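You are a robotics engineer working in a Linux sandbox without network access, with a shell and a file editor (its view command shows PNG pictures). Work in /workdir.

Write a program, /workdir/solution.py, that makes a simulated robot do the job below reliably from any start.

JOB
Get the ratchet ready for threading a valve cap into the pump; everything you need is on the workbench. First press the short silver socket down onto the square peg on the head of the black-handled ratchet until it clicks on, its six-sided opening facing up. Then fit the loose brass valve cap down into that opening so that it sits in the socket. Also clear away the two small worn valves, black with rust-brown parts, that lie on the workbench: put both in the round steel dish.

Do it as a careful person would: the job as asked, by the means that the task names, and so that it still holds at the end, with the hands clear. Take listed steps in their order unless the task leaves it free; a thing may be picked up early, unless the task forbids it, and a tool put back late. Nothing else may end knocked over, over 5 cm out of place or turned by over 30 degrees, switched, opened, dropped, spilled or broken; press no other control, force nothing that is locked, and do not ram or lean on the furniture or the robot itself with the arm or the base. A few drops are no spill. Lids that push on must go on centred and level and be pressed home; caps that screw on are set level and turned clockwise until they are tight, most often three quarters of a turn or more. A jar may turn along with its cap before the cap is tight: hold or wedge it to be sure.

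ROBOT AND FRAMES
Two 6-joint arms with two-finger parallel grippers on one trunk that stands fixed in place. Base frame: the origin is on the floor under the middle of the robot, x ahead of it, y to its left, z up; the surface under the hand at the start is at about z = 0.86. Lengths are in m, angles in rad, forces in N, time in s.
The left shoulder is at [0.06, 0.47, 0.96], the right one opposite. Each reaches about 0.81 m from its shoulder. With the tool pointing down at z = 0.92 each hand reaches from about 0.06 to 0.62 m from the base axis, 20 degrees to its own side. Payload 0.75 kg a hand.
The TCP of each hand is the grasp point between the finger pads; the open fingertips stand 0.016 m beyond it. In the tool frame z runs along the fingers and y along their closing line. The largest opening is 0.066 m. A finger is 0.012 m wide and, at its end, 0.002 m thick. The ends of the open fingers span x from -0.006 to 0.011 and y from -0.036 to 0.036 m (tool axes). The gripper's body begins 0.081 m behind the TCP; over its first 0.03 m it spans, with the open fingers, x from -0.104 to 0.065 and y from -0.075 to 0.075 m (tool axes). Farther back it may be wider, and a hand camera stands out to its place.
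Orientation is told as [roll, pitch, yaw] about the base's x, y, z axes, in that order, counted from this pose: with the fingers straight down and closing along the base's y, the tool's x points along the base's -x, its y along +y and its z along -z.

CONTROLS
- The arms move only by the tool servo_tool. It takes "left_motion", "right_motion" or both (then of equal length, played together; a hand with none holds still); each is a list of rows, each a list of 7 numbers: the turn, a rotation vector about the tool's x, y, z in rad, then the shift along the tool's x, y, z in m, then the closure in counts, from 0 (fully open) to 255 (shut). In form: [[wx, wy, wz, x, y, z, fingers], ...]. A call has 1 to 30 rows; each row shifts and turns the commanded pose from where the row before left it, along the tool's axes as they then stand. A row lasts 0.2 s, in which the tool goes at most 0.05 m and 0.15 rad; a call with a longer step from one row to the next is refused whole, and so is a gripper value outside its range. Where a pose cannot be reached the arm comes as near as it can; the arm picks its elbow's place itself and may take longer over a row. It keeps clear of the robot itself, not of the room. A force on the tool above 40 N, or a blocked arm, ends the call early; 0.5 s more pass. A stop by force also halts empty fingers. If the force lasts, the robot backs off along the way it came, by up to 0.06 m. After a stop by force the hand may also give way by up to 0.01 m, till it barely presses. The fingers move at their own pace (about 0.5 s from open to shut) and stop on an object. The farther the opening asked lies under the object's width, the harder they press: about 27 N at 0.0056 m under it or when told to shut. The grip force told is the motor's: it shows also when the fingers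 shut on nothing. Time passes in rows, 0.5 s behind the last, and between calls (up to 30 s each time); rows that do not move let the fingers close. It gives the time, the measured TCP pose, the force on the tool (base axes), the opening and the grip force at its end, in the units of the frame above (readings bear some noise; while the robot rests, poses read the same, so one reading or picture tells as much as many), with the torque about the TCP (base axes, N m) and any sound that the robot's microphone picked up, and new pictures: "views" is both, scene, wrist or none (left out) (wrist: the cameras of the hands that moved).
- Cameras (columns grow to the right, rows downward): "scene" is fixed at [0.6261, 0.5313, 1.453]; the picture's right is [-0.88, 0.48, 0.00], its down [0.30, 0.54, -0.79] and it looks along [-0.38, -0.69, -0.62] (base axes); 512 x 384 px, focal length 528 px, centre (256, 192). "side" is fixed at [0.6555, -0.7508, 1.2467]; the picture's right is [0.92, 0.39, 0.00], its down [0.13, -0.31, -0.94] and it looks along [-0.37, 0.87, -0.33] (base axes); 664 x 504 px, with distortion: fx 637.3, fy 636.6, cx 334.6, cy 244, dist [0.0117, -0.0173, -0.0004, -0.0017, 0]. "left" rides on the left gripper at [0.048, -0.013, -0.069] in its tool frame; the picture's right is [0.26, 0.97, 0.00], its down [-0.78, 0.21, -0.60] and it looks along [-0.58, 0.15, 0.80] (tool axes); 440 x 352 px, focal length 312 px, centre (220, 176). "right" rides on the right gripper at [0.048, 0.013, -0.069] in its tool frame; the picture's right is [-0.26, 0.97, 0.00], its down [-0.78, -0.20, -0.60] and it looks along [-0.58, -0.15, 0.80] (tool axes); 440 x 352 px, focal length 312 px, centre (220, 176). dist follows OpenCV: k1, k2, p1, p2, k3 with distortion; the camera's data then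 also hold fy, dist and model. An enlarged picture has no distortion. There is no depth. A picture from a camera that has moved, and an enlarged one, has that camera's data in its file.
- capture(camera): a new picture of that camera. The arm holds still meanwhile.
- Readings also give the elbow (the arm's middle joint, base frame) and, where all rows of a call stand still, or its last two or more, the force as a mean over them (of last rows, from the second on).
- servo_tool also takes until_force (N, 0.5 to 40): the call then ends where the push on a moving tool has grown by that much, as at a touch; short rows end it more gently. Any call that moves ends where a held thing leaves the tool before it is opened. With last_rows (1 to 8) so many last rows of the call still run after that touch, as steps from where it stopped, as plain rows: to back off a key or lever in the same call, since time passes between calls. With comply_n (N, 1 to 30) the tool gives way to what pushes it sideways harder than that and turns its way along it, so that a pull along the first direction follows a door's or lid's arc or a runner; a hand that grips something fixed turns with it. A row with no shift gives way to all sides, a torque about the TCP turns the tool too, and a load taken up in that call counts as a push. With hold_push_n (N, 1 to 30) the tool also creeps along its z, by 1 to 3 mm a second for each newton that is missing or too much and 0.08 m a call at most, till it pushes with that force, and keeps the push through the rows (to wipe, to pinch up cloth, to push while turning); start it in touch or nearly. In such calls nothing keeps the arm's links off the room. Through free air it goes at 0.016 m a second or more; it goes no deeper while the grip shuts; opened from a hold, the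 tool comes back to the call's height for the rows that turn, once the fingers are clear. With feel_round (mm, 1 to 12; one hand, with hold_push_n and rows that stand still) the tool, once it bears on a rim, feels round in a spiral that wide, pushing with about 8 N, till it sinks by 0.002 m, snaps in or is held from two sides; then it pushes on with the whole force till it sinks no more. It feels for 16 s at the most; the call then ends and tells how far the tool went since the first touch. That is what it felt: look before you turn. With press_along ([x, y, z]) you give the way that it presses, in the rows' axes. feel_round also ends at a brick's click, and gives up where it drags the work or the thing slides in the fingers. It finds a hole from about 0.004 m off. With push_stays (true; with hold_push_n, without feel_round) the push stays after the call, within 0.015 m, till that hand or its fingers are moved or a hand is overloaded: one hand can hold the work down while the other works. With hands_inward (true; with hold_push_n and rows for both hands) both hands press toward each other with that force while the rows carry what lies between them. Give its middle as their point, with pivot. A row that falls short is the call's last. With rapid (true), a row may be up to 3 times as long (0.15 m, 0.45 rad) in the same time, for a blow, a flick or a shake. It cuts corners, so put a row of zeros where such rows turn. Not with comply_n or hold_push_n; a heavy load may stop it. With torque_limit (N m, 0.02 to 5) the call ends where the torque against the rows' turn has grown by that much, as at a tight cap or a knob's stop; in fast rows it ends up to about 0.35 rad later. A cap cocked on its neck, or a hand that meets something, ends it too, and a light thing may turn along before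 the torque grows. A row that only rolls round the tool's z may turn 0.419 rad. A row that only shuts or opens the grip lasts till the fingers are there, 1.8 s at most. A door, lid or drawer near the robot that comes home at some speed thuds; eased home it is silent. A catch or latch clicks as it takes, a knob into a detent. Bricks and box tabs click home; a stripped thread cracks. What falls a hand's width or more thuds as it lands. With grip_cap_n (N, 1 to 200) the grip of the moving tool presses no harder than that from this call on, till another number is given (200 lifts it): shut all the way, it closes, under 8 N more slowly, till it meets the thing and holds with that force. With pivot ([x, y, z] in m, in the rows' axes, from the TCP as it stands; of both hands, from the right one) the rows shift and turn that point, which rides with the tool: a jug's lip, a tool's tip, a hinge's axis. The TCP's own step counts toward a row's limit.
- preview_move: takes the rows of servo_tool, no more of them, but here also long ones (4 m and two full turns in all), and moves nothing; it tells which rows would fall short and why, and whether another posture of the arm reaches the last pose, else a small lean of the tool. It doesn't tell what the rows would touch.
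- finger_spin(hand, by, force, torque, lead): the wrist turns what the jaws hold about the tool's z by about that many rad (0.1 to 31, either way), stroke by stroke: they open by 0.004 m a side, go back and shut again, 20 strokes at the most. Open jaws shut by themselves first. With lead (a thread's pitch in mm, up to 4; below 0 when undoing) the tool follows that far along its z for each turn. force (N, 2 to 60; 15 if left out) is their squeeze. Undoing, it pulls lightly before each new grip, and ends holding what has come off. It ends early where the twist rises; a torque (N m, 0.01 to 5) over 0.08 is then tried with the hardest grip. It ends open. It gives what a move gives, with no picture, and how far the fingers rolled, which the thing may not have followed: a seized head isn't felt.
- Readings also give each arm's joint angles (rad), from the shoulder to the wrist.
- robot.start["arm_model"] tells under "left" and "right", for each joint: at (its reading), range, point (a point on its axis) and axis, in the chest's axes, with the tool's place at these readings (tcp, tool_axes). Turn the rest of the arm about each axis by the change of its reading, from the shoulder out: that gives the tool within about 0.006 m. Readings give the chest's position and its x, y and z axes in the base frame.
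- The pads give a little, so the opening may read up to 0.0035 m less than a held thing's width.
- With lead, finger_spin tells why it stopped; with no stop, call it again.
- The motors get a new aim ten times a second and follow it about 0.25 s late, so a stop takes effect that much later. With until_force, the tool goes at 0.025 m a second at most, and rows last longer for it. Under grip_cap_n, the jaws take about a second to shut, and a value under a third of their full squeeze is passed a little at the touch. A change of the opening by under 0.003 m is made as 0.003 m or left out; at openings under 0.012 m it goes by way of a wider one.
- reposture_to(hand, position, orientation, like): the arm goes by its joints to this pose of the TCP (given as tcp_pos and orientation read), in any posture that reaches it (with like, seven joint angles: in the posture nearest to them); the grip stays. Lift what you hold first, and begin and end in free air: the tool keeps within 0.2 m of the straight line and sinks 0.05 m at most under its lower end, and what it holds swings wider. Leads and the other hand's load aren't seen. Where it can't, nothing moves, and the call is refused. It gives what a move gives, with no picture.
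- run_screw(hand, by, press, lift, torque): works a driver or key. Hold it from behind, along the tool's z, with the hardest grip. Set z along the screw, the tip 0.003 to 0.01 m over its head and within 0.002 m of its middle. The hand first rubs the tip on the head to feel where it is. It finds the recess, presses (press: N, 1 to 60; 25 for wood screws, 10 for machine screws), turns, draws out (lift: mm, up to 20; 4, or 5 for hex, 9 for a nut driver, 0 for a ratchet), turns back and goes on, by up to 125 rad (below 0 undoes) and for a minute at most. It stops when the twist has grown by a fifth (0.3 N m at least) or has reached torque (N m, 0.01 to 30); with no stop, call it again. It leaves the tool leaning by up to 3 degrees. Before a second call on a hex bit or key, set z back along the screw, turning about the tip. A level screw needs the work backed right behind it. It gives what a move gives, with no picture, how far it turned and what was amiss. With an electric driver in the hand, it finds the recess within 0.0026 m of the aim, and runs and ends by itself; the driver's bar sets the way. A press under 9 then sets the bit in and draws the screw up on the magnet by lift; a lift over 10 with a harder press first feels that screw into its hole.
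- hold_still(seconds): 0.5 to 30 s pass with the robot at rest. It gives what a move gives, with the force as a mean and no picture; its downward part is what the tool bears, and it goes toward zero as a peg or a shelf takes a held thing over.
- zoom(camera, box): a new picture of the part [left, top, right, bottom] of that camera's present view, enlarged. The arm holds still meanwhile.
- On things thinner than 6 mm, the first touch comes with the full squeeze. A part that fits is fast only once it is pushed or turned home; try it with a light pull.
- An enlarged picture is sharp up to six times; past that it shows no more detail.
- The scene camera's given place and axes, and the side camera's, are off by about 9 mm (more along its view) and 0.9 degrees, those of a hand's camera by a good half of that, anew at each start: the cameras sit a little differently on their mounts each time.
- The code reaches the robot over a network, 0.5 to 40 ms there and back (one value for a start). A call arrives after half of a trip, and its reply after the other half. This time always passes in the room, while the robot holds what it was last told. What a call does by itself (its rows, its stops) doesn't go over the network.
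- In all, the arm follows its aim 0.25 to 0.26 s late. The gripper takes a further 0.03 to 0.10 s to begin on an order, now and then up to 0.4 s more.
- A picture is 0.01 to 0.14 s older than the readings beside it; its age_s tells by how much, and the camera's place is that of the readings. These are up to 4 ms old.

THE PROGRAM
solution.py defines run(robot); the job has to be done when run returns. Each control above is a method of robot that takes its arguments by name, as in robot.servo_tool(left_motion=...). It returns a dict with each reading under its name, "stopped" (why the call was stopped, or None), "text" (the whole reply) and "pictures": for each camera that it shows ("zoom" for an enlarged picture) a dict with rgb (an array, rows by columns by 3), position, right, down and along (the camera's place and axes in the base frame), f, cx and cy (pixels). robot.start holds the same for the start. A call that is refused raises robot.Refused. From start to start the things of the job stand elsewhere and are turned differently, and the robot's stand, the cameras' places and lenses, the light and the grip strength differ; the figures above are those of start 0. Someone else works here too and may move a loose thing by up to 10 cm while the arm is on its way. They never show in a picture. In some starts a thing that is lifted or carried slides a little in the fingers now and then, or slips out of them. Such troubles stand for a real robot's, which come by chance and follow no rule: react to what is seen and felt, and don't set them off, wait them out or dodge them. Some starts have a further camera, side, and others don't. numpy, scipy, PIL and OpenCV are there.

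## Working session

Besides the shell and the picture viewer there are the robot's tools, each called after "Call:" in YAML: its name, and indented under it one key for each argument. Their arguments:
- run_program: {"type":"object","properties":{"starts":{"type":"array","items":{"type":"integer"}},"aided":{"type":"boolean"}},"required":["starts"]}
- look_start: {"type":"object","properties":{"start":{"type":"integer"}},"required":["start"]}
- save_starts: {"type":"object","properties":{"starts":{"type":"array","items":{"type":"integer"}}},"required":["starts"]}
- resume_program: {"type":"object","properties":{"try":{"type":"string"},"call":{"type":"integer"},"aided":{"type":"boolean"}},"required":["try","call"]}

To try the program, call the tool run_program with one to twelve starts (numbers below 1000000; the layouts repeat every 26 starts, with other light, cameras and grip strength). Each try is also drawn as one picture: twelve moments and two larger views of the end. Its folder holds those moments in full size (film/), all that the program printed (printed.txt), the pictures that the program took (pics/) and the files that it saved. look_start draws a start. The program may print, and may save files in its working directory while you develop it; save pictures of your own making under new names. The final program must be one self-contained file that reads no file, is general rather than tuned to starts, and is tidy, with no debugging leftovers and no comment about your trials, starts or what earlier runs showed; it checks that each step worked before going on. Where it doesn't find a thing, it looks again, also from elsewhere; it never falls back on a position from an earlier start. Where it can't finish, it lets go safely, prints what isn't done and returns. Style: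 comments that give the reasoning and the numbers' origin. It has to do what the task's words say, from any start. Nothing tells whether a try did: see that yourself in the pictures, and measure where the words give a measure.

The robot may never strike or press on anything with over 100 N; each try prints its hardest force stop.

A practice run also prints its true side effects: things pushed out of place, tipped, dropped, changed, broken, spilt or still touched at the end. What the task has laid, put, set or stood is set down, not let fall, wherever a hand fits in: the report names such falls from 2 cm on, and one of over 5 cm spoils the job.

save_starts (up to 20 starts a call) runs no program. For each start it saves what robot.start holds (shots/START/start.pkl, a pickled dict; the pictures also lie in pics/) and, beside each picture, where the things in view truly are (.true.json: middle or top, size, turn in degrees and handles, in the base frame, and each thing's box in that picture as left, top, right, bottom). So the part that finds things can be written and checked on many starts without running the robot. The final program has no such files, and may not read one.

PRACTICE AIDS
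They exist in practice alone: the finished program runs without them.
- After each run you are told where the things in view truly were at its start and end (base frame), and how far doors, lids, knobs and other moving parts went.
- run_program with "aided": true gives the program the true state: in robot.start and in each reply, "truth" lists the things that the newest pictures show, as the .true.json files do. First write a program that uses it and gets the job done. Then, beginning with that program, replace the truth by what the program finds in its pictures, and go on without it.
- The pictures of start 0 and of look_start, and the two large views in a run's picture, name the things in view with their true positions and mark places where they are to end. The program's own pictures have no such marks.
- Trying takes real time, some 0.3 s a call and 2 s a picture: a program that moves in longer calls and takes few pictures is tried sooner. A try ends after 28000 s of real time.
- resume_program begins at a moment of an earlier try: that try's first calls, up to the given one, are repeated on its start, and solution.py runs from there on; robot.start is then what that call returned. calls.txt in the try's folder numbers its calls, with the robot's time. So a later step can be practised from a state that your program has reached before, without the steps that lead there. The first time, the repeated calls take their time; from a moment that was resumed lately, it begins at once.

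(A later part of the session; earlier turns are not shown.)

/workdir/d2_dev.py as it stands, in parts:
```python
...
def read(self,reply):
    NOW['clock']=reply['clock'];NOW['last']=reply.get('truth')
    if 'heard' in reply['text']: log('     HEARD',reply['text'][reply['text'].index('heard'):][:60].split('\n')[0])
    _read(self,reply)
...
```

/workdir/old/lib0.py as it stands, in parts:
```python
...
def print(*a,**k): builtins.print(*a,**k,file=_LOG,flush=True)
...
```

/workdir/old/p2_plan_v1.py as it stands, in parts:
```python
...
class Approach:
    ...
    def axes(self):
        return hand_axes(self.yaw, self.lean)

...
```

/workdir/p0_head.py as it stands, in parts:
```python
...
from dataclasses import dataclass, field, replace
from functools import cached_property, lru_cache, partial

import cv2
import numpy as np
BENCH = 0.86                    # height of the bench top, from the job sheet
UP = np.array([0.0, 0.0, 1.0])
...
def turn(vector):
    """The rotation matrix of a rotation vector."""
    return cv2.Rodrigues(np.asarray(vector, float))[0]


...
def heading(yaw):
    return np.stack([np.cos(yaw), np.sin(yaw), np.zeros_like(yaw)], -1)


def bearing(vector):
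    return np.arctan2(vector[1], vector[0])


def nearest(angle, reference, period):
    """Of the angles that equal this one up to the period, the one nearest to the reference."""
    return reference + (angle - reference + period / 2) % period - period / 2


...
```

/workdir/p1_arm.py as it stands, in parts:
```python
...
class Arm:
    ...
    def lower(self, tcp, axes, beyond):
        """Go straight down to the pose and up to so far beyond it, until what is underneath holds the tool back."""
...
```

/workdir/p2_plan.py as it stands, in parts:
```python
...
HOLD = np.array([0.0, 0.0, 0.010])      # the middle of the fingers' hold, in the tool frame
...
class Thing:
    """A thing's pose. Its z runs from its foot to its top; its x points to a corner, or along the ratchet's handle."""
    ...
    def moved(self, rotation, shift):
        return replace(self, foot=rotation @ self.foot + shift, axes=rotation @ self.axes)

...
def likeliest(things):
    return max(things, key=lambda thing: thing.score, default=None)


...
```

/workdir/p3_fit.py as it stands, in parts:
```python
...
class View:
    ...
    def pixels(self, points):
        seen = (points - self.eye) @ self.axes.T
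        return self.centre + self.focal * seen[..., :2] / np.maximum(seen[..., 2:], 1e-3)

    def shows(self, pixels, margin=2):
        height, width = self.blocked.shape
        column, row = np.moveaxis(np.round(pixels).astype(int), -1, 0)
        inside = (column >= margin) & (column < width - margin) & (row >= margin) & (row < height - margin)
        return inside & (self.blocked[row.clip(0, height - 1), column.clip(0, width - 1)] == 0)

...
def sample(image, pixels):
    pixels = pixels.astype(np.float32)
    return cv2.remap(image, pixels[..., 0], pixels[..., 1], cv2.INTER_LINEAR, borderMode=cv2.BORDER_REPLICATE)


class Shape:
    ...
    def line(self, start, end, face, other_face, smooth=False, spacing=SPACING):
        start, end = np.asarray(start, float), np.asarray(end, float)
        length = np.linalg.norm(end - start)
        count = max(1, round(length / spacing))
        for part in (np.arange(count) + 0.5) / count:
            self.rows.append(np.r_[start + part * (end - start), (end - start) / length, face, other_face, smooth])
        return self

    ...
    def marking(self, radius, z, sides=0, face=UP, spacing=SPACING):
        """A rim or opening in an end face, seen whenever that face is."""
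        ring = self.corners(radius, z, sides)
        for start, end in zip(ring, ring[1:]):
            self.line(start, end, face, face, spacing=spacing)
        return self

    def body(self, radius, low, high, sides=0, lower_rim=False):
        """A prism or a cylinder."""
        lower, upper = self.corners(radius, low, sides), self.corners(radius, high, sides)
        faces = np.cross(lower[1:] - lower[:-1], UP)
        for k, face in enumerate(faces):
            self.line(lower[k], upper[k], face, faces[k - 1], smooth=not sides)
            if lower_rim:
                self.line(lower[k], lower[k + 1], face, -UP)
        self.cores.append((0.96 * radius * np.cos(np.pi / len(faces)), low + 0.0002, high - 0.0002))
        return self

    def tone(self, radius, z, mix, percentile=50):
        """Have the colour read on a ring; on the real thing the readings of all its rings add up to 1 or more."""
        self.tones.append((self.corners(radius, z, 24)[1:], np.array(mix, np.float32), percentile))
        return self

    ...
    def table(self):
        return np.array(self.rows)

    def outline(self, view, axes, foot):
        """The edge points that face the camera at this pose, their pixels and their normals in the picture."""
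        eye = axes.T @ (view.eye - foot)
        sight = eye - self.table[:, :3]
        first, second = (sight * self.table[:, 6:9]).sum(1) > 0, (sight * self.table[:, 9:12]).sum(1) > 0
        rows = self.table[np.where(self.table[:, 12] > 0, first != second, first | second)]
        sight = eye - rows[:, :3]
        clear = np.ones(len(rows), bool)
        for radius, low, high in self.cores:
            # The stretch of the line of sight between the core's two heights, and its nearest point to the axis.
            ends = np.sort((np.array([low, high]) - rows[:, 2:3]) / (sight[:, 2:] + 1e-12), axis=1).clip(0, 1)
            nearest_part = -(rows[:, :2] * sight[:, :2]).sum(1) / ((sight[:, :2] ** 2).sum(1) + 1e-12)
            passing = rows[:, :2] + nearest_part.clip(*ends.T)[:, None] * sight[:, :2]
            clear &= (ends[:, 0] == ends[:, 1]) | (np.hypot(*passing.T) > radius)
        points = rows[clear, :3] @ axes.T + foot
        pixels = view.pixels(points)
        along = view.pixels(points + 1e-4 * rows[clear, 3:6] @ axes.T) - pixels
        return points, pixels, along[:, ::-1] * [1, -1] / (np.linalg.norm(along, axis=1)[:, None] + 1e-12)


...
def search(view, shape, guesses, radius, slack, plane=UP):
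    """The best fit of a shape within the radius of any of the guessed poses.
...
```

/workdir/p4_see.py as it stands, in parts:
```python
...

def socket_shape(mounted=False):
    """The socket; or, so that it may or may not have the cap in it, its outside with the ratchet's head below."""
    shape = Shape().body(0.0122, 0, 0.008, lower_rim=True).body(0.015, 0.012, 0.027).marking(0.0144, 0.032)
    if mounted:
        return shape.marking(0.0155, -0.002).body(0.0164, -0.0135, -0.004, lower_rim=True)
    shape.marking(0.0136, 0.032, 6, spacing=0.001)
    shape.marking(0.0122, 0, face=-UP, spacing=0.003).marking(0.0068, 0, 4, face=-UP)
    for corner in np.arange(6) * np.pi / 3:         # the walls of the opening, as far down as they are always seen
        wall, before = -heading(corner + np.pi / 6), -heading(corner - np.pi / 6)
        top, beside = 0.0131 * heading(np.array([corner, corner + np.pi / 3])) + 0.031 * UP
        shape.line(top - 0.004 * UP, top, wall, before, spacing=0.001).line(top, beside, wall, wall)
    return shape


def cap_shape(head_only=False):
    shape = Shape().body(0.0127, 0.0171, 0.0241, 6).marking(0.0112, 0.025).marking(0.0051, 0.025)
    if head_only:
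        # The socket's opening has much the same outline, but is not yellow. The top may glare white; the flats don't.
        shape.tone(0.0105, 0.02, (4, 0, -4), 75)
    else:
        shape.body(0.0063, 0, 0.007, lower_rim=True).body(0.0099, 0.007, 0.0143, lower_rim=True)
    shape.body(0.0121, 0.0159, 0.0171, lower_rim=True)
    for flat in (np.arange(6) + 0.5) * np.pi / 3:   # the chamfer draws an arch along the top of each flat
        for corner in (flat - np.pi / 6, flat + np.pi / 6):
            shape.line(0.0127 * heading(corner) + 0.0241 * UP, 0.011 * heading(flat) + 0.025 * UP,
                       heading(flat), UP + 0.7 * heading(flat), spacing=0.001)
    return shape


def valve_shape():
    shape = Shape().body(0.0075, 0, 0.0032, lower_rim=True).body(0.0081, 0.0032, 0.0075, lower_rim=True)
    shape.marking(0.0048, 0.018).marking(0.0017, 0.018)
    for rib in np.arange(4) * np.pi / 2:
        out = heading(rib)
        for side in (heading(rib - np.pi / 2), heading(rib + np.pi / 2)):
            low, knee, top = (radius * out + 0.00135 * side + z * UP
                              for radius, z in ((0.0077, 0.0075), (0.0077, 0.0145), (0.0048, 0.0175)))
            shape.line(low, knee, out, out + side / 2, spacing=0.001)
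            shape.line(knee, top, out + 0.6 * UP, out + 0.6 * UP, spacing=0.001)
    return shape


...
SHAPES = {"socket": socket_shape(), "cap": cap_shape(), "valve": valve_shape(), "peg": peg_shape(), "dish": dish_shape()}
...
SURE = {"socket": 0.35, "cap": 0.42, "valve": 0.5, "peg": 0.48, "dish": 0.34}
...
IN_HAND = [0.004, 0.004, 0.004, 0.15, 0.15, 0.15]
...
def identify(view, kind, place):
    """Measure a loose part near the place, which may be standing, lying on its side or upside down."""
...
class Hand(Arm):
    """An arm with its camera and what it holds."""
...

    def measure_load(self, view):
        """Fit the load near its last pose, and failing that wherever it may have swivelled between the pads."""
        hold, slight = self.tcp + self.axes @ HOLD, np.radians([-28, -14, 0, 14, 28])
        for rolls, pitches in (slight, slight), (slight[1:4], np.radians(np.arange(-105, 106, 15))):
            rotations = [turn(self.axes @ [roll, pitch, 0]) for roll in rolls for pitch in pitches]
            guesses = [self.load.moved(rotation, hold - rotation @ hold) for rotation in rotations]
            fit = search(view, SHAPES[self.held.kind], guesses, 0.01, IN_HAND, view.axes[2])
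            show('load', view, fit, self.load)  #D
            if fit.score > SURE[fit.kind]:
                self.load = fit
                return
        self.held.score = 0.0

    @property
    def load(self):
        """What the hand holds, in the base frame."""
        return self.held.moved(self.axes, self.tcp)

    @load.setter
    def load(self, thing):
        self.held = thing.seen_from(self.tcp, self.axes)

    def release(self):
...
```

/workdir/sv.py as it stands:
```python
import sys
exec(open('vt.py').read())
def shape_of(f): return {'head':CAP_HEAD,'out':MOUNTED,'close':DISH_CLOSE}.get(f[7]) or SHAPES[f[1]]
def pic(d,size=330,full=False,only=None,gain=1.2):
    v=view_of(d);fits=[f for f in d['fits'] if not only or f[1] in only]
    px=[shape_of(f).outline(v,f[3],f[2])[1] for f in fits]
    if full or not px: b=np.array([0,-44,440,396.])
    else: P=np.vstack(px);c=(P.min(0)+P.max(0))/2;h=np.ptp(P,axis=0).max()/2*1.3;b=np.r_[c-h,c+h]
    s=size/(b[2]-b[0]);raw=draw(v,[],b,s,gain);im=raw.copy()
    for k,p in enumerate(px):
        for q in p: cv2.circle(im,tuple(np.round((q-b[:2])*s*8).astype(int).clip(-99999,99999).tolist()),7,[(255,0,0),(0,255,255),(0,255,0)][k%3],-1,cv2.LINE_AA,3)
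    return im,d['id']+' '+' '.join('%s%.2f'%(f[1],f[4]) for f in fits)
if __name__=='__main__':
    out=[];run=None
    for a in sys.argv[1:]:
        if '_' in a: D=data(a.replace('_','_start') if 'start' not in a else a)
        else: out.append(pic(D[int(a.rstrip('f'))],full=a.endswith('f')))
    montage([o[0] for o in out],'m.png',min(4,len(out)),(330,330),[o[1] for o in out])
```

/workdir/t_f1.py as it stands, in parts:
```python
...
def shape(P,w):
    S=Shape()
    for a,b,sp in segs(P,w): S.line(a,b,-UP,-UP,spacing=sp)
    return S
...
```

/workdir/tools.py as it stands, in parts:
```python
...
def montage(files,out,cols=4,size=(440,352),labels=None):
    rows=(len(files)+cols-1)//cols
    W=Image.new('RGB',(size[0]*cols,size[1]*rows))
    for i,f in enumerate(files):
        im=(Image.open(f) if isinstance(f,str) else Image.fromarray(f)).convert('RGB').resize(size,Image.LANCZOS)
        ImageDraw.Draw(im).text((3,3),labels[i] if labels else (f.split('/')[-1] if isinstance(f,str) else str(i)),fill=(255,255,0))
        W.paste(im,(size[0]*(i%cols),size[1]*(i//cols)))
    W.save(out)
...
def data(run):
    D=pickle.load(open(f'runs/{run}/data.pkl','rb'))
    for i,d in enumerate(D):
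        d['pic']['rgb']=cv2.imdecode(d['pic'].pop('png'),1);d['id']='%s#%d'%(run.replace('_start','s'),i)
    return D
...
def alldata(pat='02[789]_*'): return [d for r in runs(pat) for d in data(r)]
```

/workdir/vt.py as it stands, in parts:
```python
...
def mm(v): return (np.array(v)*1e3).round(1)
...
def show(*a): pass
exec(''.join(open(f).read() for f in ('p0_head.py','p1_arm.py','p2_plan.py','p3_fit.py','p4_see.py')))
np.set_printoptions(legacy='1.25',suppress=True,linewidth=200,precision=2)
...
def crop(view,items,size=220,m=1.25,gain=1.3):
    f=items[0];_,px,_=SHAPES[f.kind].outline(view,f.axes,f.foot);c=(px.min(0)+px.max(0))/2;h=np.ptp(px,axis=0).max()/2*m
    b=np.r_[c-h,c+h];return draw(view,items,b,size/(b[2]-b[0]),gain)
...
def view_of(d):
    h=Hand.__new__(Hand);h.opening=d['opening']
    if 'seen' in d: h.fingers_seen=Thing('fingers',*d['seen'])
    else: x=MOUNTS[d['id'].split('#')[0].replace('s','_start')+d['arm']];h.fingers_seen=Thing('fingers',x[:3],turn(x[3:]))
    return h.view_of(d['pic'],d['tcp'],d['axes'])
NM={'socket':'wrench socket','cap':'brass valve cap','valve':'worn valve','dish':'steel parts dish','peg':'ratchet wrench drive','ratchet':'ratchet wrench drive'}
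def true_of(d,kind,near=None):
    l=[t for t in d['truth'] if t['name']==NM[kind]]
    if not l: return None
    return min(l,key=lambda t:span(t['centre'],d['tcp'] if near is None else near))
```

```bash
cd /workdir && for r in runs/031_start*; do echo $r; grep -h "ERR\|SETBACK\|righted" $r/log.txt | sed 's/\[[^]]*\] | true/| true/' | cut -c1-200; done
```

```text
runs/031_start0
   51      hover along -6.0 across 0.8 z 2.6 | true along -6 across 1 z 3 tilt 20 yaw -2 ERR peg (0.9 1.5 0.2) (0.7 0.5 0.8) (-0.2 -1.1 -0.8) mean (0.2 -0.3 0.0)
   60      righted along 3.6 across 0.3 z -8.6 | true along 1 across -1 z -6 tilt 6 yaw 0
  102      hover along -0.9 across 0.1 z 3.6 | true along -2 across -1 z 5 tilt 0 yaw 1 ERR socket (0.4 0.2 -0.7) (1.6 1.5 -1.3) (0.5 0.8 -0.5) mean (1.0 1.2 -0.9)
runs/031_start1
   60      hover along -3.8 across -0.5 z 1.9 | true along -5 across -1 z 3 tilt 21 yaw -2 ERR peg (1.6 1.2 0.5) (2.3 1.3 -0.4) (-0.4 0.3 -1.1) mean (0.9 0.8 -0.7)
   68      righted along 4.7 across 2.9 z -7.0 | true along 0 across -0 z -4 tilt 1 yaw -2
  113      hover along -0.4 across 0.2 z 1.4 | true along 1 across 0 z 1 tilt 1 yaw 1 ERR socket (-1.1 -3.1 -0.2) (-1.4 -1.4 1.1) (-1.4 1.6 0.7) mean (-1.4 0.1 0.9)
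runs/031_start3
   62      hover along -5.0 across 0.2 z 3.6 | true along -5 across 2 z 4 tilt 21 yaw 2 ERR peg (-0.7 -0.9 -0.9) (-1.8 -1.6 0.1) (1.6 -2.2 0.0) mean (-0.1 -1.9 0.1)
   71      righted along 3.5 across 1.5 z -9.9 | true along 0 across 0 z -8 tilt 0 yaw -1
  111      hover along -1.0 across -0.1 z 0.2 | true along -1 across 0 z -0 tilt 1 yaw 1 ERR socket (3.3 1.0 2.5) (1.4 1.0 2.3) (-0.4 -1.5 -0.9) mean (0.5 -0.3 0.7)
runs/031_start4
   68      hover along -4.8 across -0.4 z 2.1 | true along -7 across -0 z 3 tilt 20 yaw -2 ERR peg (2.7 0.8 -1.8) (2.0 -0.1 -1.3) mean (2.0 -0.1 -1.3)
   76      righted along 2.2 across -1.4 z -8.1 | true along -0 across 0 z -7 tilt 0 yaw -0
  111 SETBACK the socket is not where it was
  179      hover along 0.2 across -0.4 z 4.1 | true along 1 across -2 z 5 tilt 0 yaw 0 ERR socket (-1.8 1.5 -4.1) (-1.6 1.6 -2.3) (-0.6 1.3 1.4) mean (-1.1 1.5 -0.5)
runs/031_start5
   60      hover along -3.6 across -1.2 z 1.6 | true along -3 across -1 z 1 tilt 20 yaw 2 ERR peg (0.0 0.2 0.1) (-1.6 -0.4 1.1) (-0.5 -0.6 1.1) mean (-1.1 -0.5 1.1)
   68      righted along 3.2 across -0.0 z -5.8 | true along 1 across -0 z -5 tilt 3 yaw 0
  110      hover along 1.4 across -1.3 z 2.8 | true along 1 across -1 z 3 tilt 0 yaw 0 ERR socket (1.0 1.3 0.0) (0.1 0.4 0.2) (0.6 -0.8 0.4) mean (0.4 -0.2 0.3)
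runs/031_start8
   52      hover along -4.1 across -0.3 z 1.8 | true along -6 across -0 z 1 tilt 21 yaw -0 ERR peg (1.3 -2.0 0.7) (1.5 -1.2 1.0) (1.5 0.7 -0.2) mean (1.5 -0.3 0.4)
   61      righted along 5.8 across 2.4 z 2.0 | true along -3 across 2 z -0 tilt 11 yaw 14
   76      hover along -4.1 across -0.2 z 2.4 | true along -6 across -1 z 1 tilt 14 yaw 11 ERR peg (4.5 -2.9 1.4) (1.9 0.8 1.1) mean (1.9 0.8 1.1)
   85      righted along 4.2 across 0.2 z 2.2 | true along 2 across 1 z 1 tilt 6 yaw 13
   97      hover along -4.3 across -0.6 z 3.0 | true along -7 across -1 z 2 tilt 17 yaw 30 ERR peg (5.0 0.7 -1.0) (3.3 0.2 1.0) (2.1 1.3 0.4) mean (2.7 0.8 0.7)
  106      righted along 5.6 across 1.8 z 1.8 | true along 3 across 3 z 1 tilt 5 yaw 31
  120      hover along -4.1 across 0.3 z 2.8 | true along -2 across -1 z 1 tilt 23 yaw -29 ERR peg (0.7 1.8 0.8) (-0.1 1.9 0.2) (-3.1 0.6 2.8) mean (-1.6 1.3 1.5)
  129      righted along 3.9 across -1.7 z 3.3 | true along -0 across 0 z 2 tilt 7 yaw -33
  131 SETBACK the socket does not go onto the peg
  201      hover along -3.5 across 0.5 z 2.9 | true along -5 across 3 z 3 tilt 20 yaw -1 ERR peg (3.0 -3.5 0.3) (1.4 -3.0 0.6) (2.0 -1.0 -1.5) mean (1.7 -2.0 -0.4)
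  210      righted along 1.4 across -1.5 z -7.9 | true along -0 across 0 z -8 tilt 1 yaw 1
  254      hover along 0.6 across -0.2 z 3.4 | true along 1 across 0 z 4 tilt 0 yaw 1 ERR socket (0.6 -3.2 -0.0) (-0.3 -1.9 0.2) (0.0 0.7 -0.3) mean (-0.2 -0.6 -0.1)
  267      hover along -0.6 across -0.0 z 2.9 | true along -0 across 1 z 4 tilt 0 yaw 1 ERR socket (0.7 -2.9 -0.6) (-0.2 -1.8 -0.3) (-0.6 0.7 -0.9) mean (-0.4 -0.5 -0.6)
  339 SETBACK stopped in row 8 (right hand): the held thing left the tool; the commanded pose is now the measured one
  384 SETBACK the valve is not where it was
  426 SETBACK the valve is not where it was
  467 SETBACK the valve is not where it was
  511 SETBACK the valve is not where it was
  562 SETBACK the valve is not where it was
  602 SETBACK the valve is not where it was
```

```bash
cd /workdir && grep -v "locate dish\|calib" runs/031_start8/log.txt | awk '$1>255 && $1<400' | cut -c1-170 | head -70
```

```text
  257      down along 0.5 across 0.7 z -5.4 [ 14.2 -24.1   4.7] | true along 1 across 1 z -5 tilt 1 yaw 1
  260 seat [left yaw -74 lean 5 cost 0.3]
  261    #52 load cap(274,-21,76 t3 y-13 s0.63) d [-0.  -0.1  0.2] | off true [ 5.  4. -2.] tilt 1
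  261    #52 locate socket(322,-6,21 t2 y-12 s0.47) d [-0.5  2.7  0.3] | off true [ 4.  8. -1.] tilt 0
  263    #53 load cap(296,-16,71 t3 y-12 s0.61) d [0.1 0.1 0. ] | off true [ 6.  4. -2.] tilt 1
  263    #53 locate socket(322,-7,20 t2 y-13 s0.53) d [ 0.8 -1.1 -0.3] | off true [ 5.  7. -2.] tilt 0
  264    #54 load cap(352,2,64 t3 y-13 s0.62) d [-0.2  0.1  0. ] | off true [ 5.  4. -1.] tilt 1
  264    #54 locate socket(323,-9,21 t2 y-13 s0.56) d [ 0.1 -2.6  0.7] | off true [ 5.  4. -1.] tilt 0
  266    #55 load cap(324,-11,63 t2 y-13 s0.61) d [-0.1 -0.1 -0.2] | off true [ 5.  4. -1.] tilt 1
  267      hover along -0.6 across -0.0 z 2.9 [ 3.  -4.6  6.3] | true along -0 across 1 z 4 tilt 0 yaw 1 ERR socket (0.7 -2.9 -0.6) (-0.2 -1.8 -0.3) (-0.6 0.7 -0.9) mean 
  273      down along 1.7 across 1.0 z -16.3 [  7.6 -12.4  15.7] | true along 2 across 1 z -15 tilt 0 yaw 2
  275   cap depth 16.3 tilt 1
  275 inspect [320.  -10.1 875. ] [right yaw 60 lean 17 cost 0.0]
  283    #56 locate peg(322,-4,-9 t1 y48 s0.12) d [ 1.7  5.8 -8.6] | off true [ 4. 10. -9.] tilt None
  283    #56 locate socket(320,-10,24 t1 y1 s0.64) d [-0.2  0.6  1.8] | off true [2. 4. 2.] tilt 0
  283    #56 cap_on cap(321,-8,41 t6 y-133 s0.64) d [ 1.3  1.2 16.7] | off true [0. 3. 3.] tilt 6
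  283   cap depth 15.3 tilt 5
  283 inspect [ 422.7 -261.3  861.7] [right yaw 30 lean 3 cost 0.2]
  286   stored
  286 inspect [329.7 -28.7 860. ] [right yaw 60 lean 17 cost 0.0]
  289   notice valve(323,-50,0 t0 y0 s1.00) cap(348,42,0 t0 y0 s0.46) cap(367,73,0 t0 y0 s0.48)
  289    #58 identify valve(327,-43,-1 t0 y6 s0.65) d [ 3.9  6.4 -1.1] | off true [ 3.  7. -1.] tilt 0
  289 fetch valve(327,-43,-1 t0 y6 s0.65) direct [right yaw 90 lean 15 cost 0.8] detour [right yaw 90 lean 22 cost 4.5]
  295    #59 locate valve(324,-45,-0 t1 y6 s0.68) d [-2.9 -2.   1. ] | off true [ 0.  4. -0.] tilt 0
  298    #60 locate valve(324,-46,1 t1 y6 s0.58) d [-0.7 -0.4  1. ] | off true [-0.  4.  1.] tilt 0
  299   opening 0.0152
  300 store [right yaw 60 lean 15 cost 0.3] valve(436,-240,14 t1 y-24 s0.58)
  314 inspect [ 422.9 -261.9  860.4] [right yaw 30 lean 3 cost 0.2]
  319   stored valve(430,-241,14 t0 y0 s0.59)
  319 inspect [472.  -98.8 860. ] [right yaw 45 lean 17 cost 0.0]
  321   notice valve(471,-132,0 t0 y0 s1.00)
  321    #64 identify valve(476,-131,1 t0 y28 s0.67) d [4.1 1.2 1.2] | off true [4. 4. 1.] tilt 0
  321 fetch valve(476,-131,1 t0 y28 s0.67) direct [right yaw -15 lean 38 cost 9.4] detour [right yaw -15 lean 43 cost 5.9]
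  328    #65 locate valve(480,-135,-0 t1 y31 s0.64) d [ 4.3 -3.9 -1.4] | off true [ 8.  0. -0.] tilt 0
  331    #66 locate valve(479,-136,1 t2 y31 s0.55) d [-1.1 -0.8  1.3] | off true [ 7. -1.  1.] tilt 0
  334   opening 0.0144
  335 aside [right yaw 30 lean 38 cost 1.5] valve(430,-81,1 t4 y76 s0.55)
  339 SETBACK stopped in row 8 (right hand): the held thing left the tool; the commanded pose is now the measured one
  364 survey ratchet(321,-6,0 t0 y93 s0.59) dish(425,-263,2 t1 y1 s0.85) valve(329,-27,0 t0 y0 s1.00) valve(341,-239,0 t0 y0 s1.00) valve(440,-223,0 t0 y0 s1.00) valve(33
  364 inspect [ 424.7 -262.9  861.6] [right yaw 30 lean 3 cost 0.2]
  368   stored valve(430,-241,14 t0 y0 s0.61)
  368 inspect [328.8 -26.9 860. ] [right yaw 60 lean 17 cost 0.0]
  371   notice cap(346,46,0 t0 y0 s0.46) cap(369,73,0 t0 y0 s0.48)
  371 inspect [ 341.2 -239.3  860. ] [right yaw 45 lean 17 cost 0.0]
  373   notice cap(328,-273,0 t0 y0 s0.53) valve(445,-234,0 t0 y0 s0.50)
  373 inspect [ 337.  -272.9  860. ] [right yaw -225 lean 6 cost 3.7]
  377   notice valve(325,-271,0 t0 y0 s0.86) valve(428,-234,0 t0 y0 s0.50)
  377    #77 identify valve(319,-288,8 t95 y125 s0.52) d [ -5.9 -18.    7.7] | off true [ -7. -11.  -1.] tilt 94
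  377 fetch valve(319,-288,8 t95 y125 s0.52) direct [right yaw 29 lean 22 cost 3.8] detour [right yaw 29 lean 22 cost 15.0]
  384    #78 locate valve(333,-269,5 t96 y122 s0.42) d [13.4 19.7 -2.5] | off true [ 7.  8. -4.] tilt 94
  384 SETBACK the valve is not where it was
```

```bash
cd /workdir && grep "valve(" runs/031_start8/log.txt | grep "#" | awk '$1>370' | cut -c1-130; python3 sv.py 031_8 66f 76f 77 78 78f 7 8 9 10 12 14 17
```

```text
  377    #77 identify valve(319,-288,8 t95 y125 s0.52) d [ -5.9 -18.    7.7] | off true [ -7. -11.  -1.] tilt 94
  384    #78 locate valve(333,-269,5 t96 y122 s0.42) d [13.4 19.7 -2.5] | off true [ 7.  8. -4.] tilt 94
  418    #87 identify valve(311,-271,8 t100 y-175 s0.56) d [-13.9  -0.5   7.7] | off true [-14.   5.  -2.] tilt 94
  426    #88 locate valve(327,-271,14 t100 y-164 s0.42) d [15.2 -0.3  5.8] | off true [1. 4. 4.] tilt 94
  460    #97 identify valve(320,-289,8 t96 y125 s0.53) d [ -5.8 -18.2   7.7] | off true [ -7. -11.  -1.] tilt 94
  467    #98 locate valve(336,-267,1 t95 y123 s0.43) d [16.9 21.9 -6.7] | off true [10. 10. -8.] tilt 94
  503    #108 identify valve(313,-269,8 t98 y-157 s0.53) d [-12.9   1.1   7.8] | off true [-12.   6.  -2.] tilt 94
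  511    #109 locate valve(336,-270,-0 t100 y-153 s0.48) d [22.5 -0.9 -8.2] | off true [ 10.   5. -10.] tilt 94
  554    #119 identify valve(311,-271,8 t102 y-163 s0.55) d [-14.7  -0.6   7.6] | off true [-15.   5.  -2.] tilt 94
  562    #120 locate valve(335,-270,2 t105 y-158 s0.46) d [24.5  0.9 -6.1] | off true [10.  5. -9.] tilt 94
  595    #129 identify valve(311,-271,8 t101 y-175 s0.56) d [-14.6  -0.9   7.7] | off true [-15.   5.  -2.] tilt 94
  602    #130 locate valve(331,-270,9 t102 y-175 s0.43) d [19.8  1.1  1.7] | off true [ 5.  5. -0.] tilt 94
```

View /workdir/m.png

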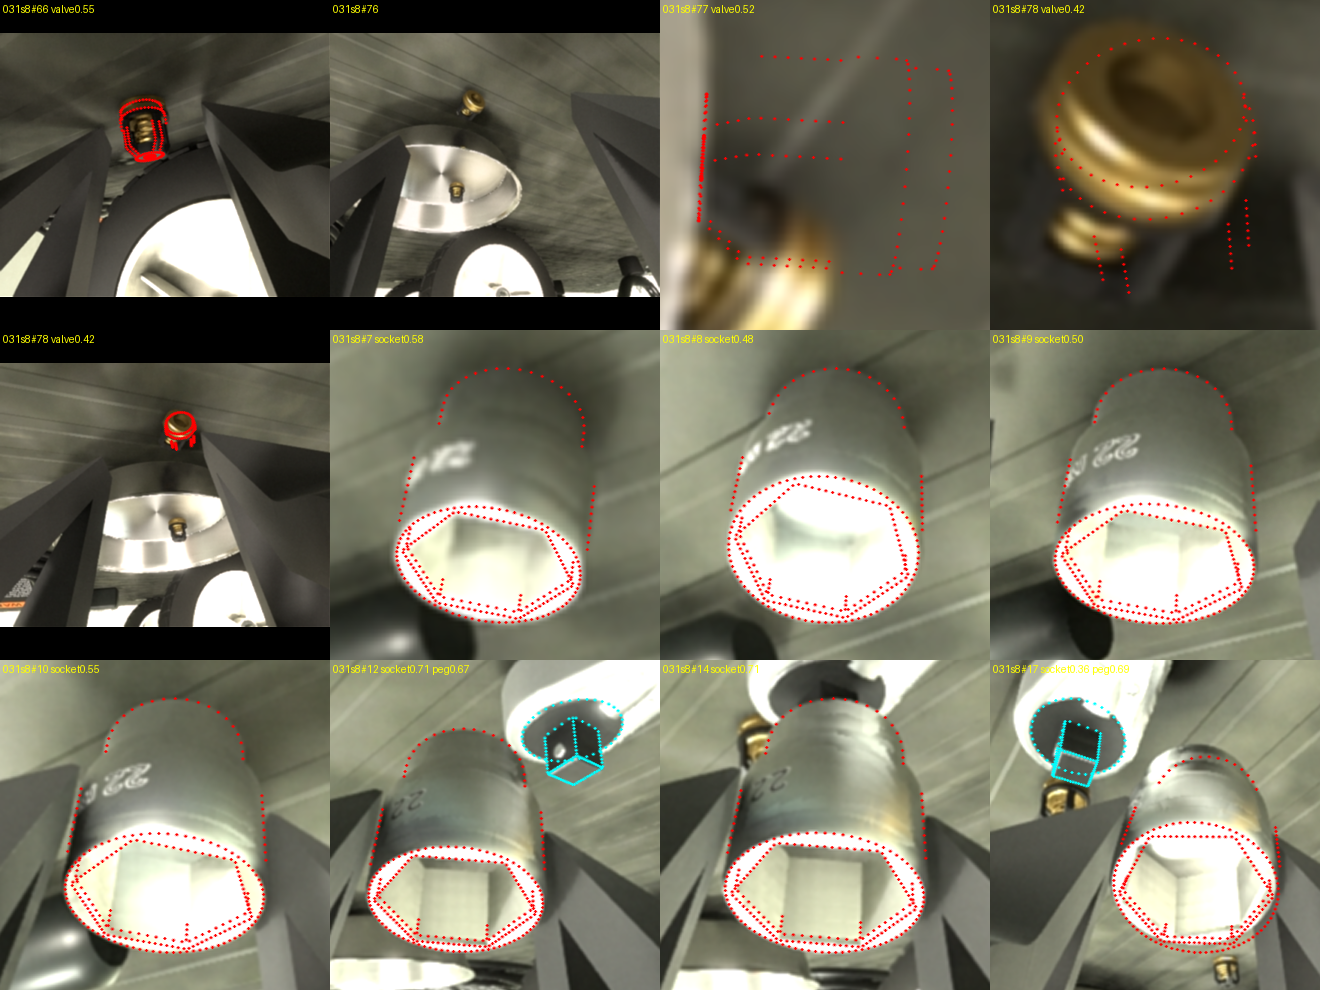

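```bash
cd /workdir && grep -h "slid\|righted" runs/031_start*/log.txt | cut -c1-150; grep -v "locate dish\|calib" runs/031_start8/log.txt | awk '$1>40 && $1<77' | cut -c1-170; grep -v "locate dish\|calib" runs/031_start4/log.txt | awk '$1>100 && $1<112' | cut -c1-170
```

```text
   55      slid along 3.1 across -0.5 z -1.3 [-10.4  13.8   0.8] | true along 1 across -1 z -1 tilt 16 yaw -0
   60      righted along 3.6 across 0.3 z -8.6 [-10.3  14.6  -1.6] | true along 1 across -1 z -6 tilt 6 yaw 0
   63      slid along 4.5 across 0.7 z -1.6 [-7.1 19.1  2. ] | true along 1 across -0 z -0 tilt 20 yaw -4
   68      righted along 4.7 across 2.9 z -7.0 [-6.7 20.  -2.2] | true along 0 across -0 z -4 tilt 1 yaw -2
   66      slid along 2.7 across -0.5 z -0.8 [-10.1  17.7   2.1] | true along -1 across 0 z -0 tilt 20 yaw 2
   71      righted along 3.5 across 1.5 z -9.9 [-11.   19.3  -2.3] | true along 0 across 0 z -8 tilt 0 yaw -1
   72      slid along 2.4 across -0.1 z -2.3 [-9.8 14.1 -0.1] | true along 0 across 0 z -2 tilt 20 yaw -2
   76      righted along 2.2 across -1.4 z -8.1 [-13.3  15.5  -2.2] | true along -0 across 0 z -7 tilt 0 yaw -0
   64      slid along 2.8 across 0.5 z -1.2 [-7.6 18.7  0.3] | true along 1 across 0 z -2 tilt 17 yaw 1
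   68      righted along 3.2 across -0.0 z -5.8 [-10.7  20.6  -2.6] | true along 1 across -0 z -5 tilt 3 yaw 0
   56      slid along 3.3 across 2.8 z -0.2 [-11.   19.5   3.3] | true along -4 across 3 z -2 tilt 29 yaw 13
   61      righted along 5.8 across 2.4 z 2.0 [-11.4  20.1   5.6] | true along -3 across 2 z -0 tilt 11 yaw 14
   80      slid along 3.0 across 0.7 z 2.6 [-11.7  21.7   3. ] | true along -1 across 0 z 0 tilt 14 yaw 11
   85      righted along 4.2 across 0.2 z 2.2 [-14.8  24.    4. ] | true along 2 across 1 z 1 tilt 6 yaw 13
  101      slid along 3.0 across 2.2 z 1.5 [-10.   22.4   3.5] | true along -1 across 2 z 0 tilt 17 yaw 31
  106      righted along 5.6 across 1.8 z 1.8 [-13.1  21.8   4.9] | true along 3 across 3 z 1 tilt 5 yaw 31
  124      slid along 2.6 across -0.1 z 2.6 [-12.4  21.4   3.5] | true along -2 across -0 z 1 tilt 20 yaw -32
  129      righted along 3.9 across -1.7 z 3.3 [-13.7  21.3   5.2] | true along -0 across 0 z 2 tilt 7 yaw -33
  205      slid along 1.3 across -1.3 z -1.7 [-10.8  16.    0.1] | true along -0 across -0 z -2 tilt 20 yaw -1
  210      righted along 1.4 across -1.5 z -7.9 [-12.3  17.7  -3.5] | true along -0 across 0 z -8 tilt 1 yaw 1
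   43    #11 load socket(276,-28,48 t19 y48 s0.60) d [ 0.3 -0.3 -0.6] | off true [10.  5. -4.] tilt 20
   43    #11 locate peg(319,0,-4 t1 y9 s0.71) d [2.5 0.4 2.6] | off true [ 9.  8. -4.] tilt None
   45    #12 load socket(290,-10,38 t19 y42 s0.71) d [-0.   0.5  0.2] | off true [10.  4. -4.] tilt 21
   45    #12 locate peg(319,-0,-4 t1 y9 s0.67) d [-0.5 -0.2 -0.3] | off true [ 8.  7. -4.] tilt None
   49    #13 load socket(341,17,37 t19 y40 s0.75) d [ 0.  -0.1 -0.2] | off true [ 7.  4. -3.] tilt 21
   49    #13 locate peg(317,-2,-3 t2 y9 s0.72) d [-1.7 -1.4  1.2] | off true [ 7.  6. -3.] tilt None
   50    #14 load socket(314,3,36 t19 y40 s0.71) d [-0.2  0.1  0.4] | off true [ 8.  5. -3.] tilt 20
   52      hover along -4.1 across -0.3 z 1.8 [ 2.5 -4.1  5.6] | true along -6 across -0 z 1 tilt 21 yaw -0 ERR peg (1.3 -2.0 0.7) (1.5 -1.2 1.0) (1.5 0.7 -0.2) mean (1.5
   56      slid along 3.3 across 2.8 z -0.2 [-11.   19.5   3.3] | true along -4 across 3 z -2 tilt 29 yaw 13
   61      righted along 5.8 across 2.4 z 2.0 [-11.4  20.1   5.6] | true along -3 across 2 z -0 tilt 11 yaw 14
   63 thread 0 [left yaw -63 lean 16 cost 0.0]
   65    #15 load socket(266,-30,53 t30 y32 s0.38) d [-4.7 -7.9  1. ] | off true [ 6.  1. -3.] tilt 29
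   65    #15 locate peg(318,-0,-3 t2 y9 s0.70) d [-0.1  0.4 -0.1] | off true [ 6.  9. -3.] tilt None
   68    #16 load socket(297,-9,44 t30 y49 s0.36) d [7.5 5.4 4. ] | off true [10.  4. -0.] tilt 24
   68    #16 locate peg(316,-1,1 t2 y10 s0.02) d [-1.6 -0.8  4.1] | off true [5. 8. 1.] tilt None
   72    #17 load socket(343,12,42 t20 y43 s0.36) d [0.6 0.7 0.2] | off true [ 8.  4. -2.] tilt 15
   72    #17 locate peg(317,-5,-3 t2 y14 s0.69) d [-0.3 -4.4  0.3] | off true [ 6.  4. -3.] tilt None
   73    #18 load socket(314,-1,37 t18 y45 s0.39) d [-0.3 -0.3 -0.4] | off true [ 8.  4. -2.] tilt 14
   76      hover along -4.1 across -0.2 z 2.4 [ 2.8 -3.8  7.3] | true along -6 across -1 z 1 tilt 14 yaw 11 ERR peg (4.5 -2.9 1.4) (1.9 0.8 1.1) mean (1.9 0.8 1.1)
  102    #19 locate cap(510,108,-2 t1 y25 s0.64) d [ 1.1  1.2 -0.8] | off true [ 3.  4. -3.] tilt 0
  105    #20 locate cap(511,107,-2 t1 y25 s0.62) d [ 1.  -0.6  0.1] | off true [ 4.  4. -3.] tilt 0
  106   opening 0.0209
  107    #21 load cap(511,108,7 t2 y25 s0.56) d [ 0.2 -0.1  0.3] | off true [ 4.  3. -2.] tilt 1
  107 seat [left yaw -25 lean 43 cost 1.2]
  111    #22 load cap(345,-3,70 t4 y35 s0.59) d [0.  0.2 0.1] | off true [ 7.  6. -2.] tilt 4
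  111    #22 locate socket(376,48,15 t4 y35 s0.33) d [ 8.1 12.7  0.6] | off true [14.  6. -7.] tilt 0
  111 SETBACK the socket is not where it was
```

```bash
cd /workdir && cat > t_tone3.py <<'E'
exec(open('vt.py').read())
rows={'valve':[],'cap':[],'socket':[]}
ring=heading(np.arange(24)*np.pi/12)
for d in alldata('03[01]_*'):
    for f in d['fits']:
        if f[1] not in rows or f[7] or f[4]<0.4 or f[0]=='load': continue
        fit=Thing(f[1],f[2],f[3]);t=true_of(d,f[1],f[2])
        if not t or np.linalg.norm(fit.middle-t['centre'])>0.016: continue
        v=view_of(d);r=[]
        for rad,z in {'valve':((0.007,0.002),(0.0075,0.005),(0.005,0.004)),'cap':((0.0105,0.02),(0.009,0.011),(0.012,0.017)),'socket':((0.013,0.032),(0.013,0.03),(0.008,0.032))}[f[1]]:
            l=sample(v.tone_map,v.pixels((rad*ring+z*UP)@f[3].T+f[2])[None])[0]
            r.append(np.percentile(l[:,2] if f[1]=='socket' else l[:,0]-l[:,2],75))
        rows[f[1]].append(r+[t['tilt']])
for k,r in rows.items():
    r=np.array(r);print(k,len(r));print(np.percentile(r,[0,5,25,50],axis=0));print(r[r[:,3]>45])
E
python3 t_tone3.py
```

```text
valve 87
[[ 0.   -0.01 -0.    0.  ]
 [ 0.01  0.01  0.04  0.  ]
 [ 0.33  0.1   0.44  0.  ]
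 [ 0.46  0.22  0.51  0.  ]]
[[ 0.01  0.   -0.   94.  ]
 [ 0.63  0.63  0.67 94.  ]
 [ 0.    0.02  0.01 94.  ]
 [ 0.63  0.6   0.67 94.  ]
 [ 0.01  0.01 -0.   94.  ]
 [ 0.01  0.21  0.1  94.  ]
 [ 0.65  0.64  0.68 94.  ]
 [ 0.    0.02  0.01 94.  ]
 [ 0.65  0.65  0.67 94.  ]
 [ 0.01  0.03  0.01 94.  ]
 [ 0.63  0.62  0.65 94.  ]]
cap 27
[[0.66 0.51 0.47 0.  ]
 [0.66 0.56 0.56 0.  ]
 [0.69 0.7  0.66 0.  ]
 [0.72 0.72 0.68 0.  ]]
[]
socket 66
[[0.26 0.54 0.15 0.  ]
 [0.89 0.87 0.62 0.  ]
 [1.01 0.98 0.81 0.  ]
 [1.09 1.05 0.89 0.  ]]
[]
```

```bash
cd /workdir && python3 - <<'E'
def sub(f,a,b,n=1):
    s=open(f).read();assert s.count(a)>=1,(f,a);open(f,'w').write(s.replace(a,b) if n==0 else s.replace(a,b,n))
sub('p4_see.py','''    shape.marking(0.0048, 0.018).marking(0.0017, 0.018)
''','''    shape.marking(0.0048, 0.018).marking(0.0017, 0.018).marking(0.0042, 0, face=-UP).tone(0.005, 0.004, BRASS, 75)
''')
sub('p4_see.py','''    if head_only:
        # The socket's opening has much the same outline, but is not yellow. The top may glare white; the flats don't.
        shape.tone(0.0105, 0.02, (4, 0, -4), 75)
    else:
        shape.body(0.0063, 0, 0.007, lower_rim=True).body(0.0099, 0.007, 0.0143, lower_rim=True)
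    shape.body(0.0121, 0.0159, 0.0171, lower_rim=True)
''','''    shape.body(0.0121, 0.0159, 0.0171, lower_rim=True).tone(0.0105, 0.02, BRASS, 80)    # the top may glare white
    if not head_only:
        shape.body(0.0063, 0, 0.007, lower_rim=True).body(0.0099, 0.007, 0.0143, lower_rim=True)
        shape.marking(0.0063, 0, face=-UP)
''')
sub('p4_see.py','def socket_shape(','BRASS = (4, 0, -4)      # against the mat, brass has a log ratio of red to blue of 0.25 to 0.7\n\n\ndef socket_shape(')
E
cat > t_lie.py <<'E'
exec(open('vt.py').read())
ims=[];lab=[]
for d in alldata('02[789]_*')+alldata('03[01]_*'):
  for kind in ('valve','cap'):
    for t in d['truth'] or []:
        if t['name']!=NM[kind] or t.get('tilt',0)<45: continue
        v=view_of(d);c=np.array(t['centre'])
        if np.linalg.norm(v.eye-c)>0.24 or not v.shows(v.pixels(c),25): continue
        f=identify(v,kind,np.r_[c[:2],BENCH])
        ims.append(crop(v,[f],200,1.7,1.3));lab.append(d['id']+' %.2f t%.0f y%.0f %s'%(f.score,np.degrees(f.tilt),np.degrees(bearing(f.axis)),mm(f.middle-c).round().astype(int)))
print(len(ims));montage(ims[:40],'m.png',8,(200,200),lab)
E
python3 t_lie.py
```

```text
36
```

View /workdir/m.png

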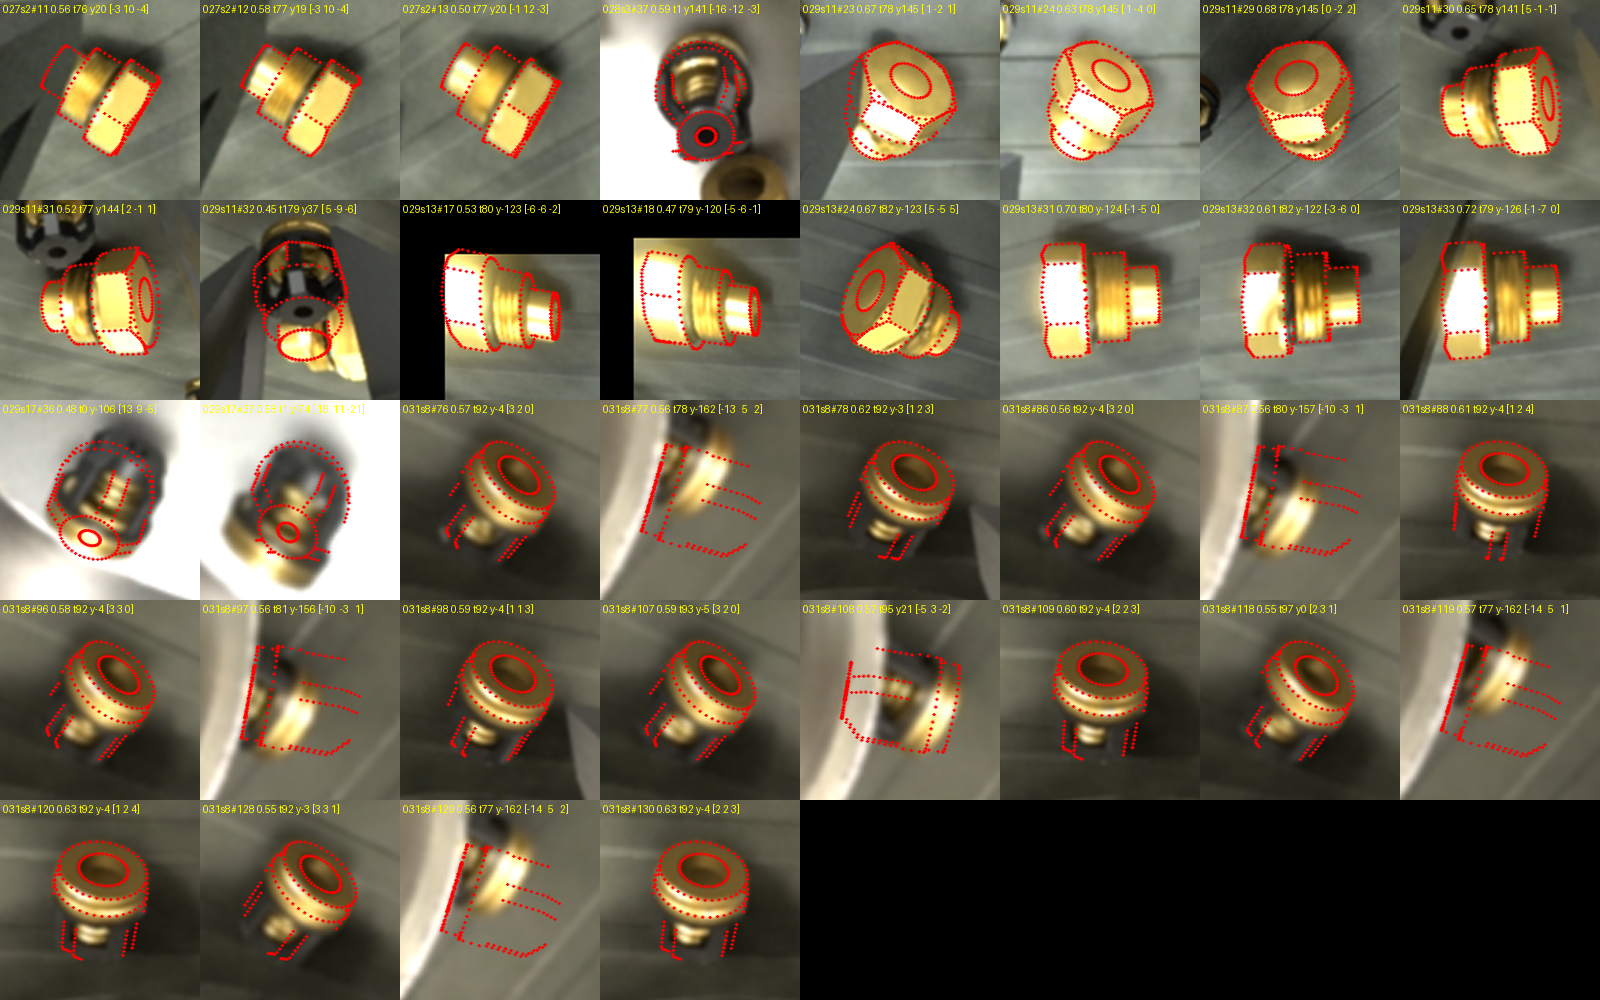

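```bash
cd /workdir && python3 - <<'E'
def sub(f,a,b,n=1):
    s=open(f).read();assert s.count(a)>=1,(f,a);open(f,'w').write(s.replace(a,b) if n==0 else s.replace(a,b,n))
def block(f,a,b,new):
    s=open(f).read();i=s.index(a);j=s.index(b,i) if b else len(s);open(f,'w').write(s[:i]+new+s[j:])
sub('p3_fit.py','''        first, second = (sight * self.table[:, 6:9]).sum(1) > 0, (sight * self.table[:, 9:12]).sum(1) > 0
        rows = self.table[np.where(self.table[:, 12] > 0, first != second, first | second)]
''','''        first, second = (sight * self.table[:, 6:9]).sum(1), (sight * self.table[:, 9:12]).sum(1)
        # A face seen edge on is left out: all of its points would agree with any one strong line.
        facing = np.maximum(first, second) > 0.12 * np.linalg.norm(eye)
        rows = self.table[np.where(self.table[:, 12] > 0, first * second < 0, facing)]
''')
sub('p3_fit.py','''        faces = np.cross(lower[1:] - lower[:-1], UP)
''','''        faces = np.cross(lower[1:] - lower[:-1], UP) / np.linalg.norm(lower[1] - lower[0])
''')
block('p4_see.py','    def measure_load(','    @property\n    def load','''    def measure_load(self, view):
        """Fit the load near its last pose and, unless that is plainly right, wherever it may have slid between the pads."""
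        hold, fits = self.tcp + self.axes @ HOLD, []
        for rolls, pitches, spins in ([-10, 0, 10], [-20, 0, 20], [0]), ([-15, 0, 15], range(-90, 91, 15), [-20, 0, 20]):
            poses = np.radians(list(product(rolls, pitches, spins)))
            rotations = [turn(self.axes @ [roll, pitch, 0]) @ turn(spin * self.load.axis) for roll, pitch, spin in poses]
            guesses = [self.load.moved(rotation, hold - rotation @ hold) for rotation in rotations]
            fits.append(search(view, SHAPES[self.held.kind], guesses, 0.01, IN_HAND, view.axes[2]))
            show('load', view, fits[-1], self.load)  #D
            if fits[-1].score > 0.52:
                break
        fit = likeliest(fits)
        self.load = fit if fit.score > SURE[fit.kind] else replace(self.load, score=0.0)

''')
sub('p0_head.py','lru_cache, partial\n','lru_cache, partial\nfrom itertools import product\n')
E
cat > t_load.py <<'E'
exec(open('vt.py').read())
import time
D=data('031_start8');ims=[];lab=[]
for i0 in (14,):
  held=Thing(*D[i0]['held'])
  for i in (15,16,17,18,19,20,21,22):
    d=D[i];h=Hand.__new__(Hand);h.tcp,h.axes,h.held=d['tcp'],d['axes'],held;v=view_of(d);t0=time.time();h.measure_load(v);held=h.held
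    t=true_of(d,'socket');ims.append(crop(v,[h.load],300,1.4,1.0));lab.append(d['id']+' %.2f t%.0f (%s) y%.0f %.1fs'%(h.load.score,np.degrees(h.load.tilt),t['tilt'],nearest(np.degrees(h.load.yaw)-t['yaw'],0,60),time.time()-t0))
montage(ims,'m.png',4,(300,300),lab)
E
python3 t_load.py
```

```text
(no output)
```

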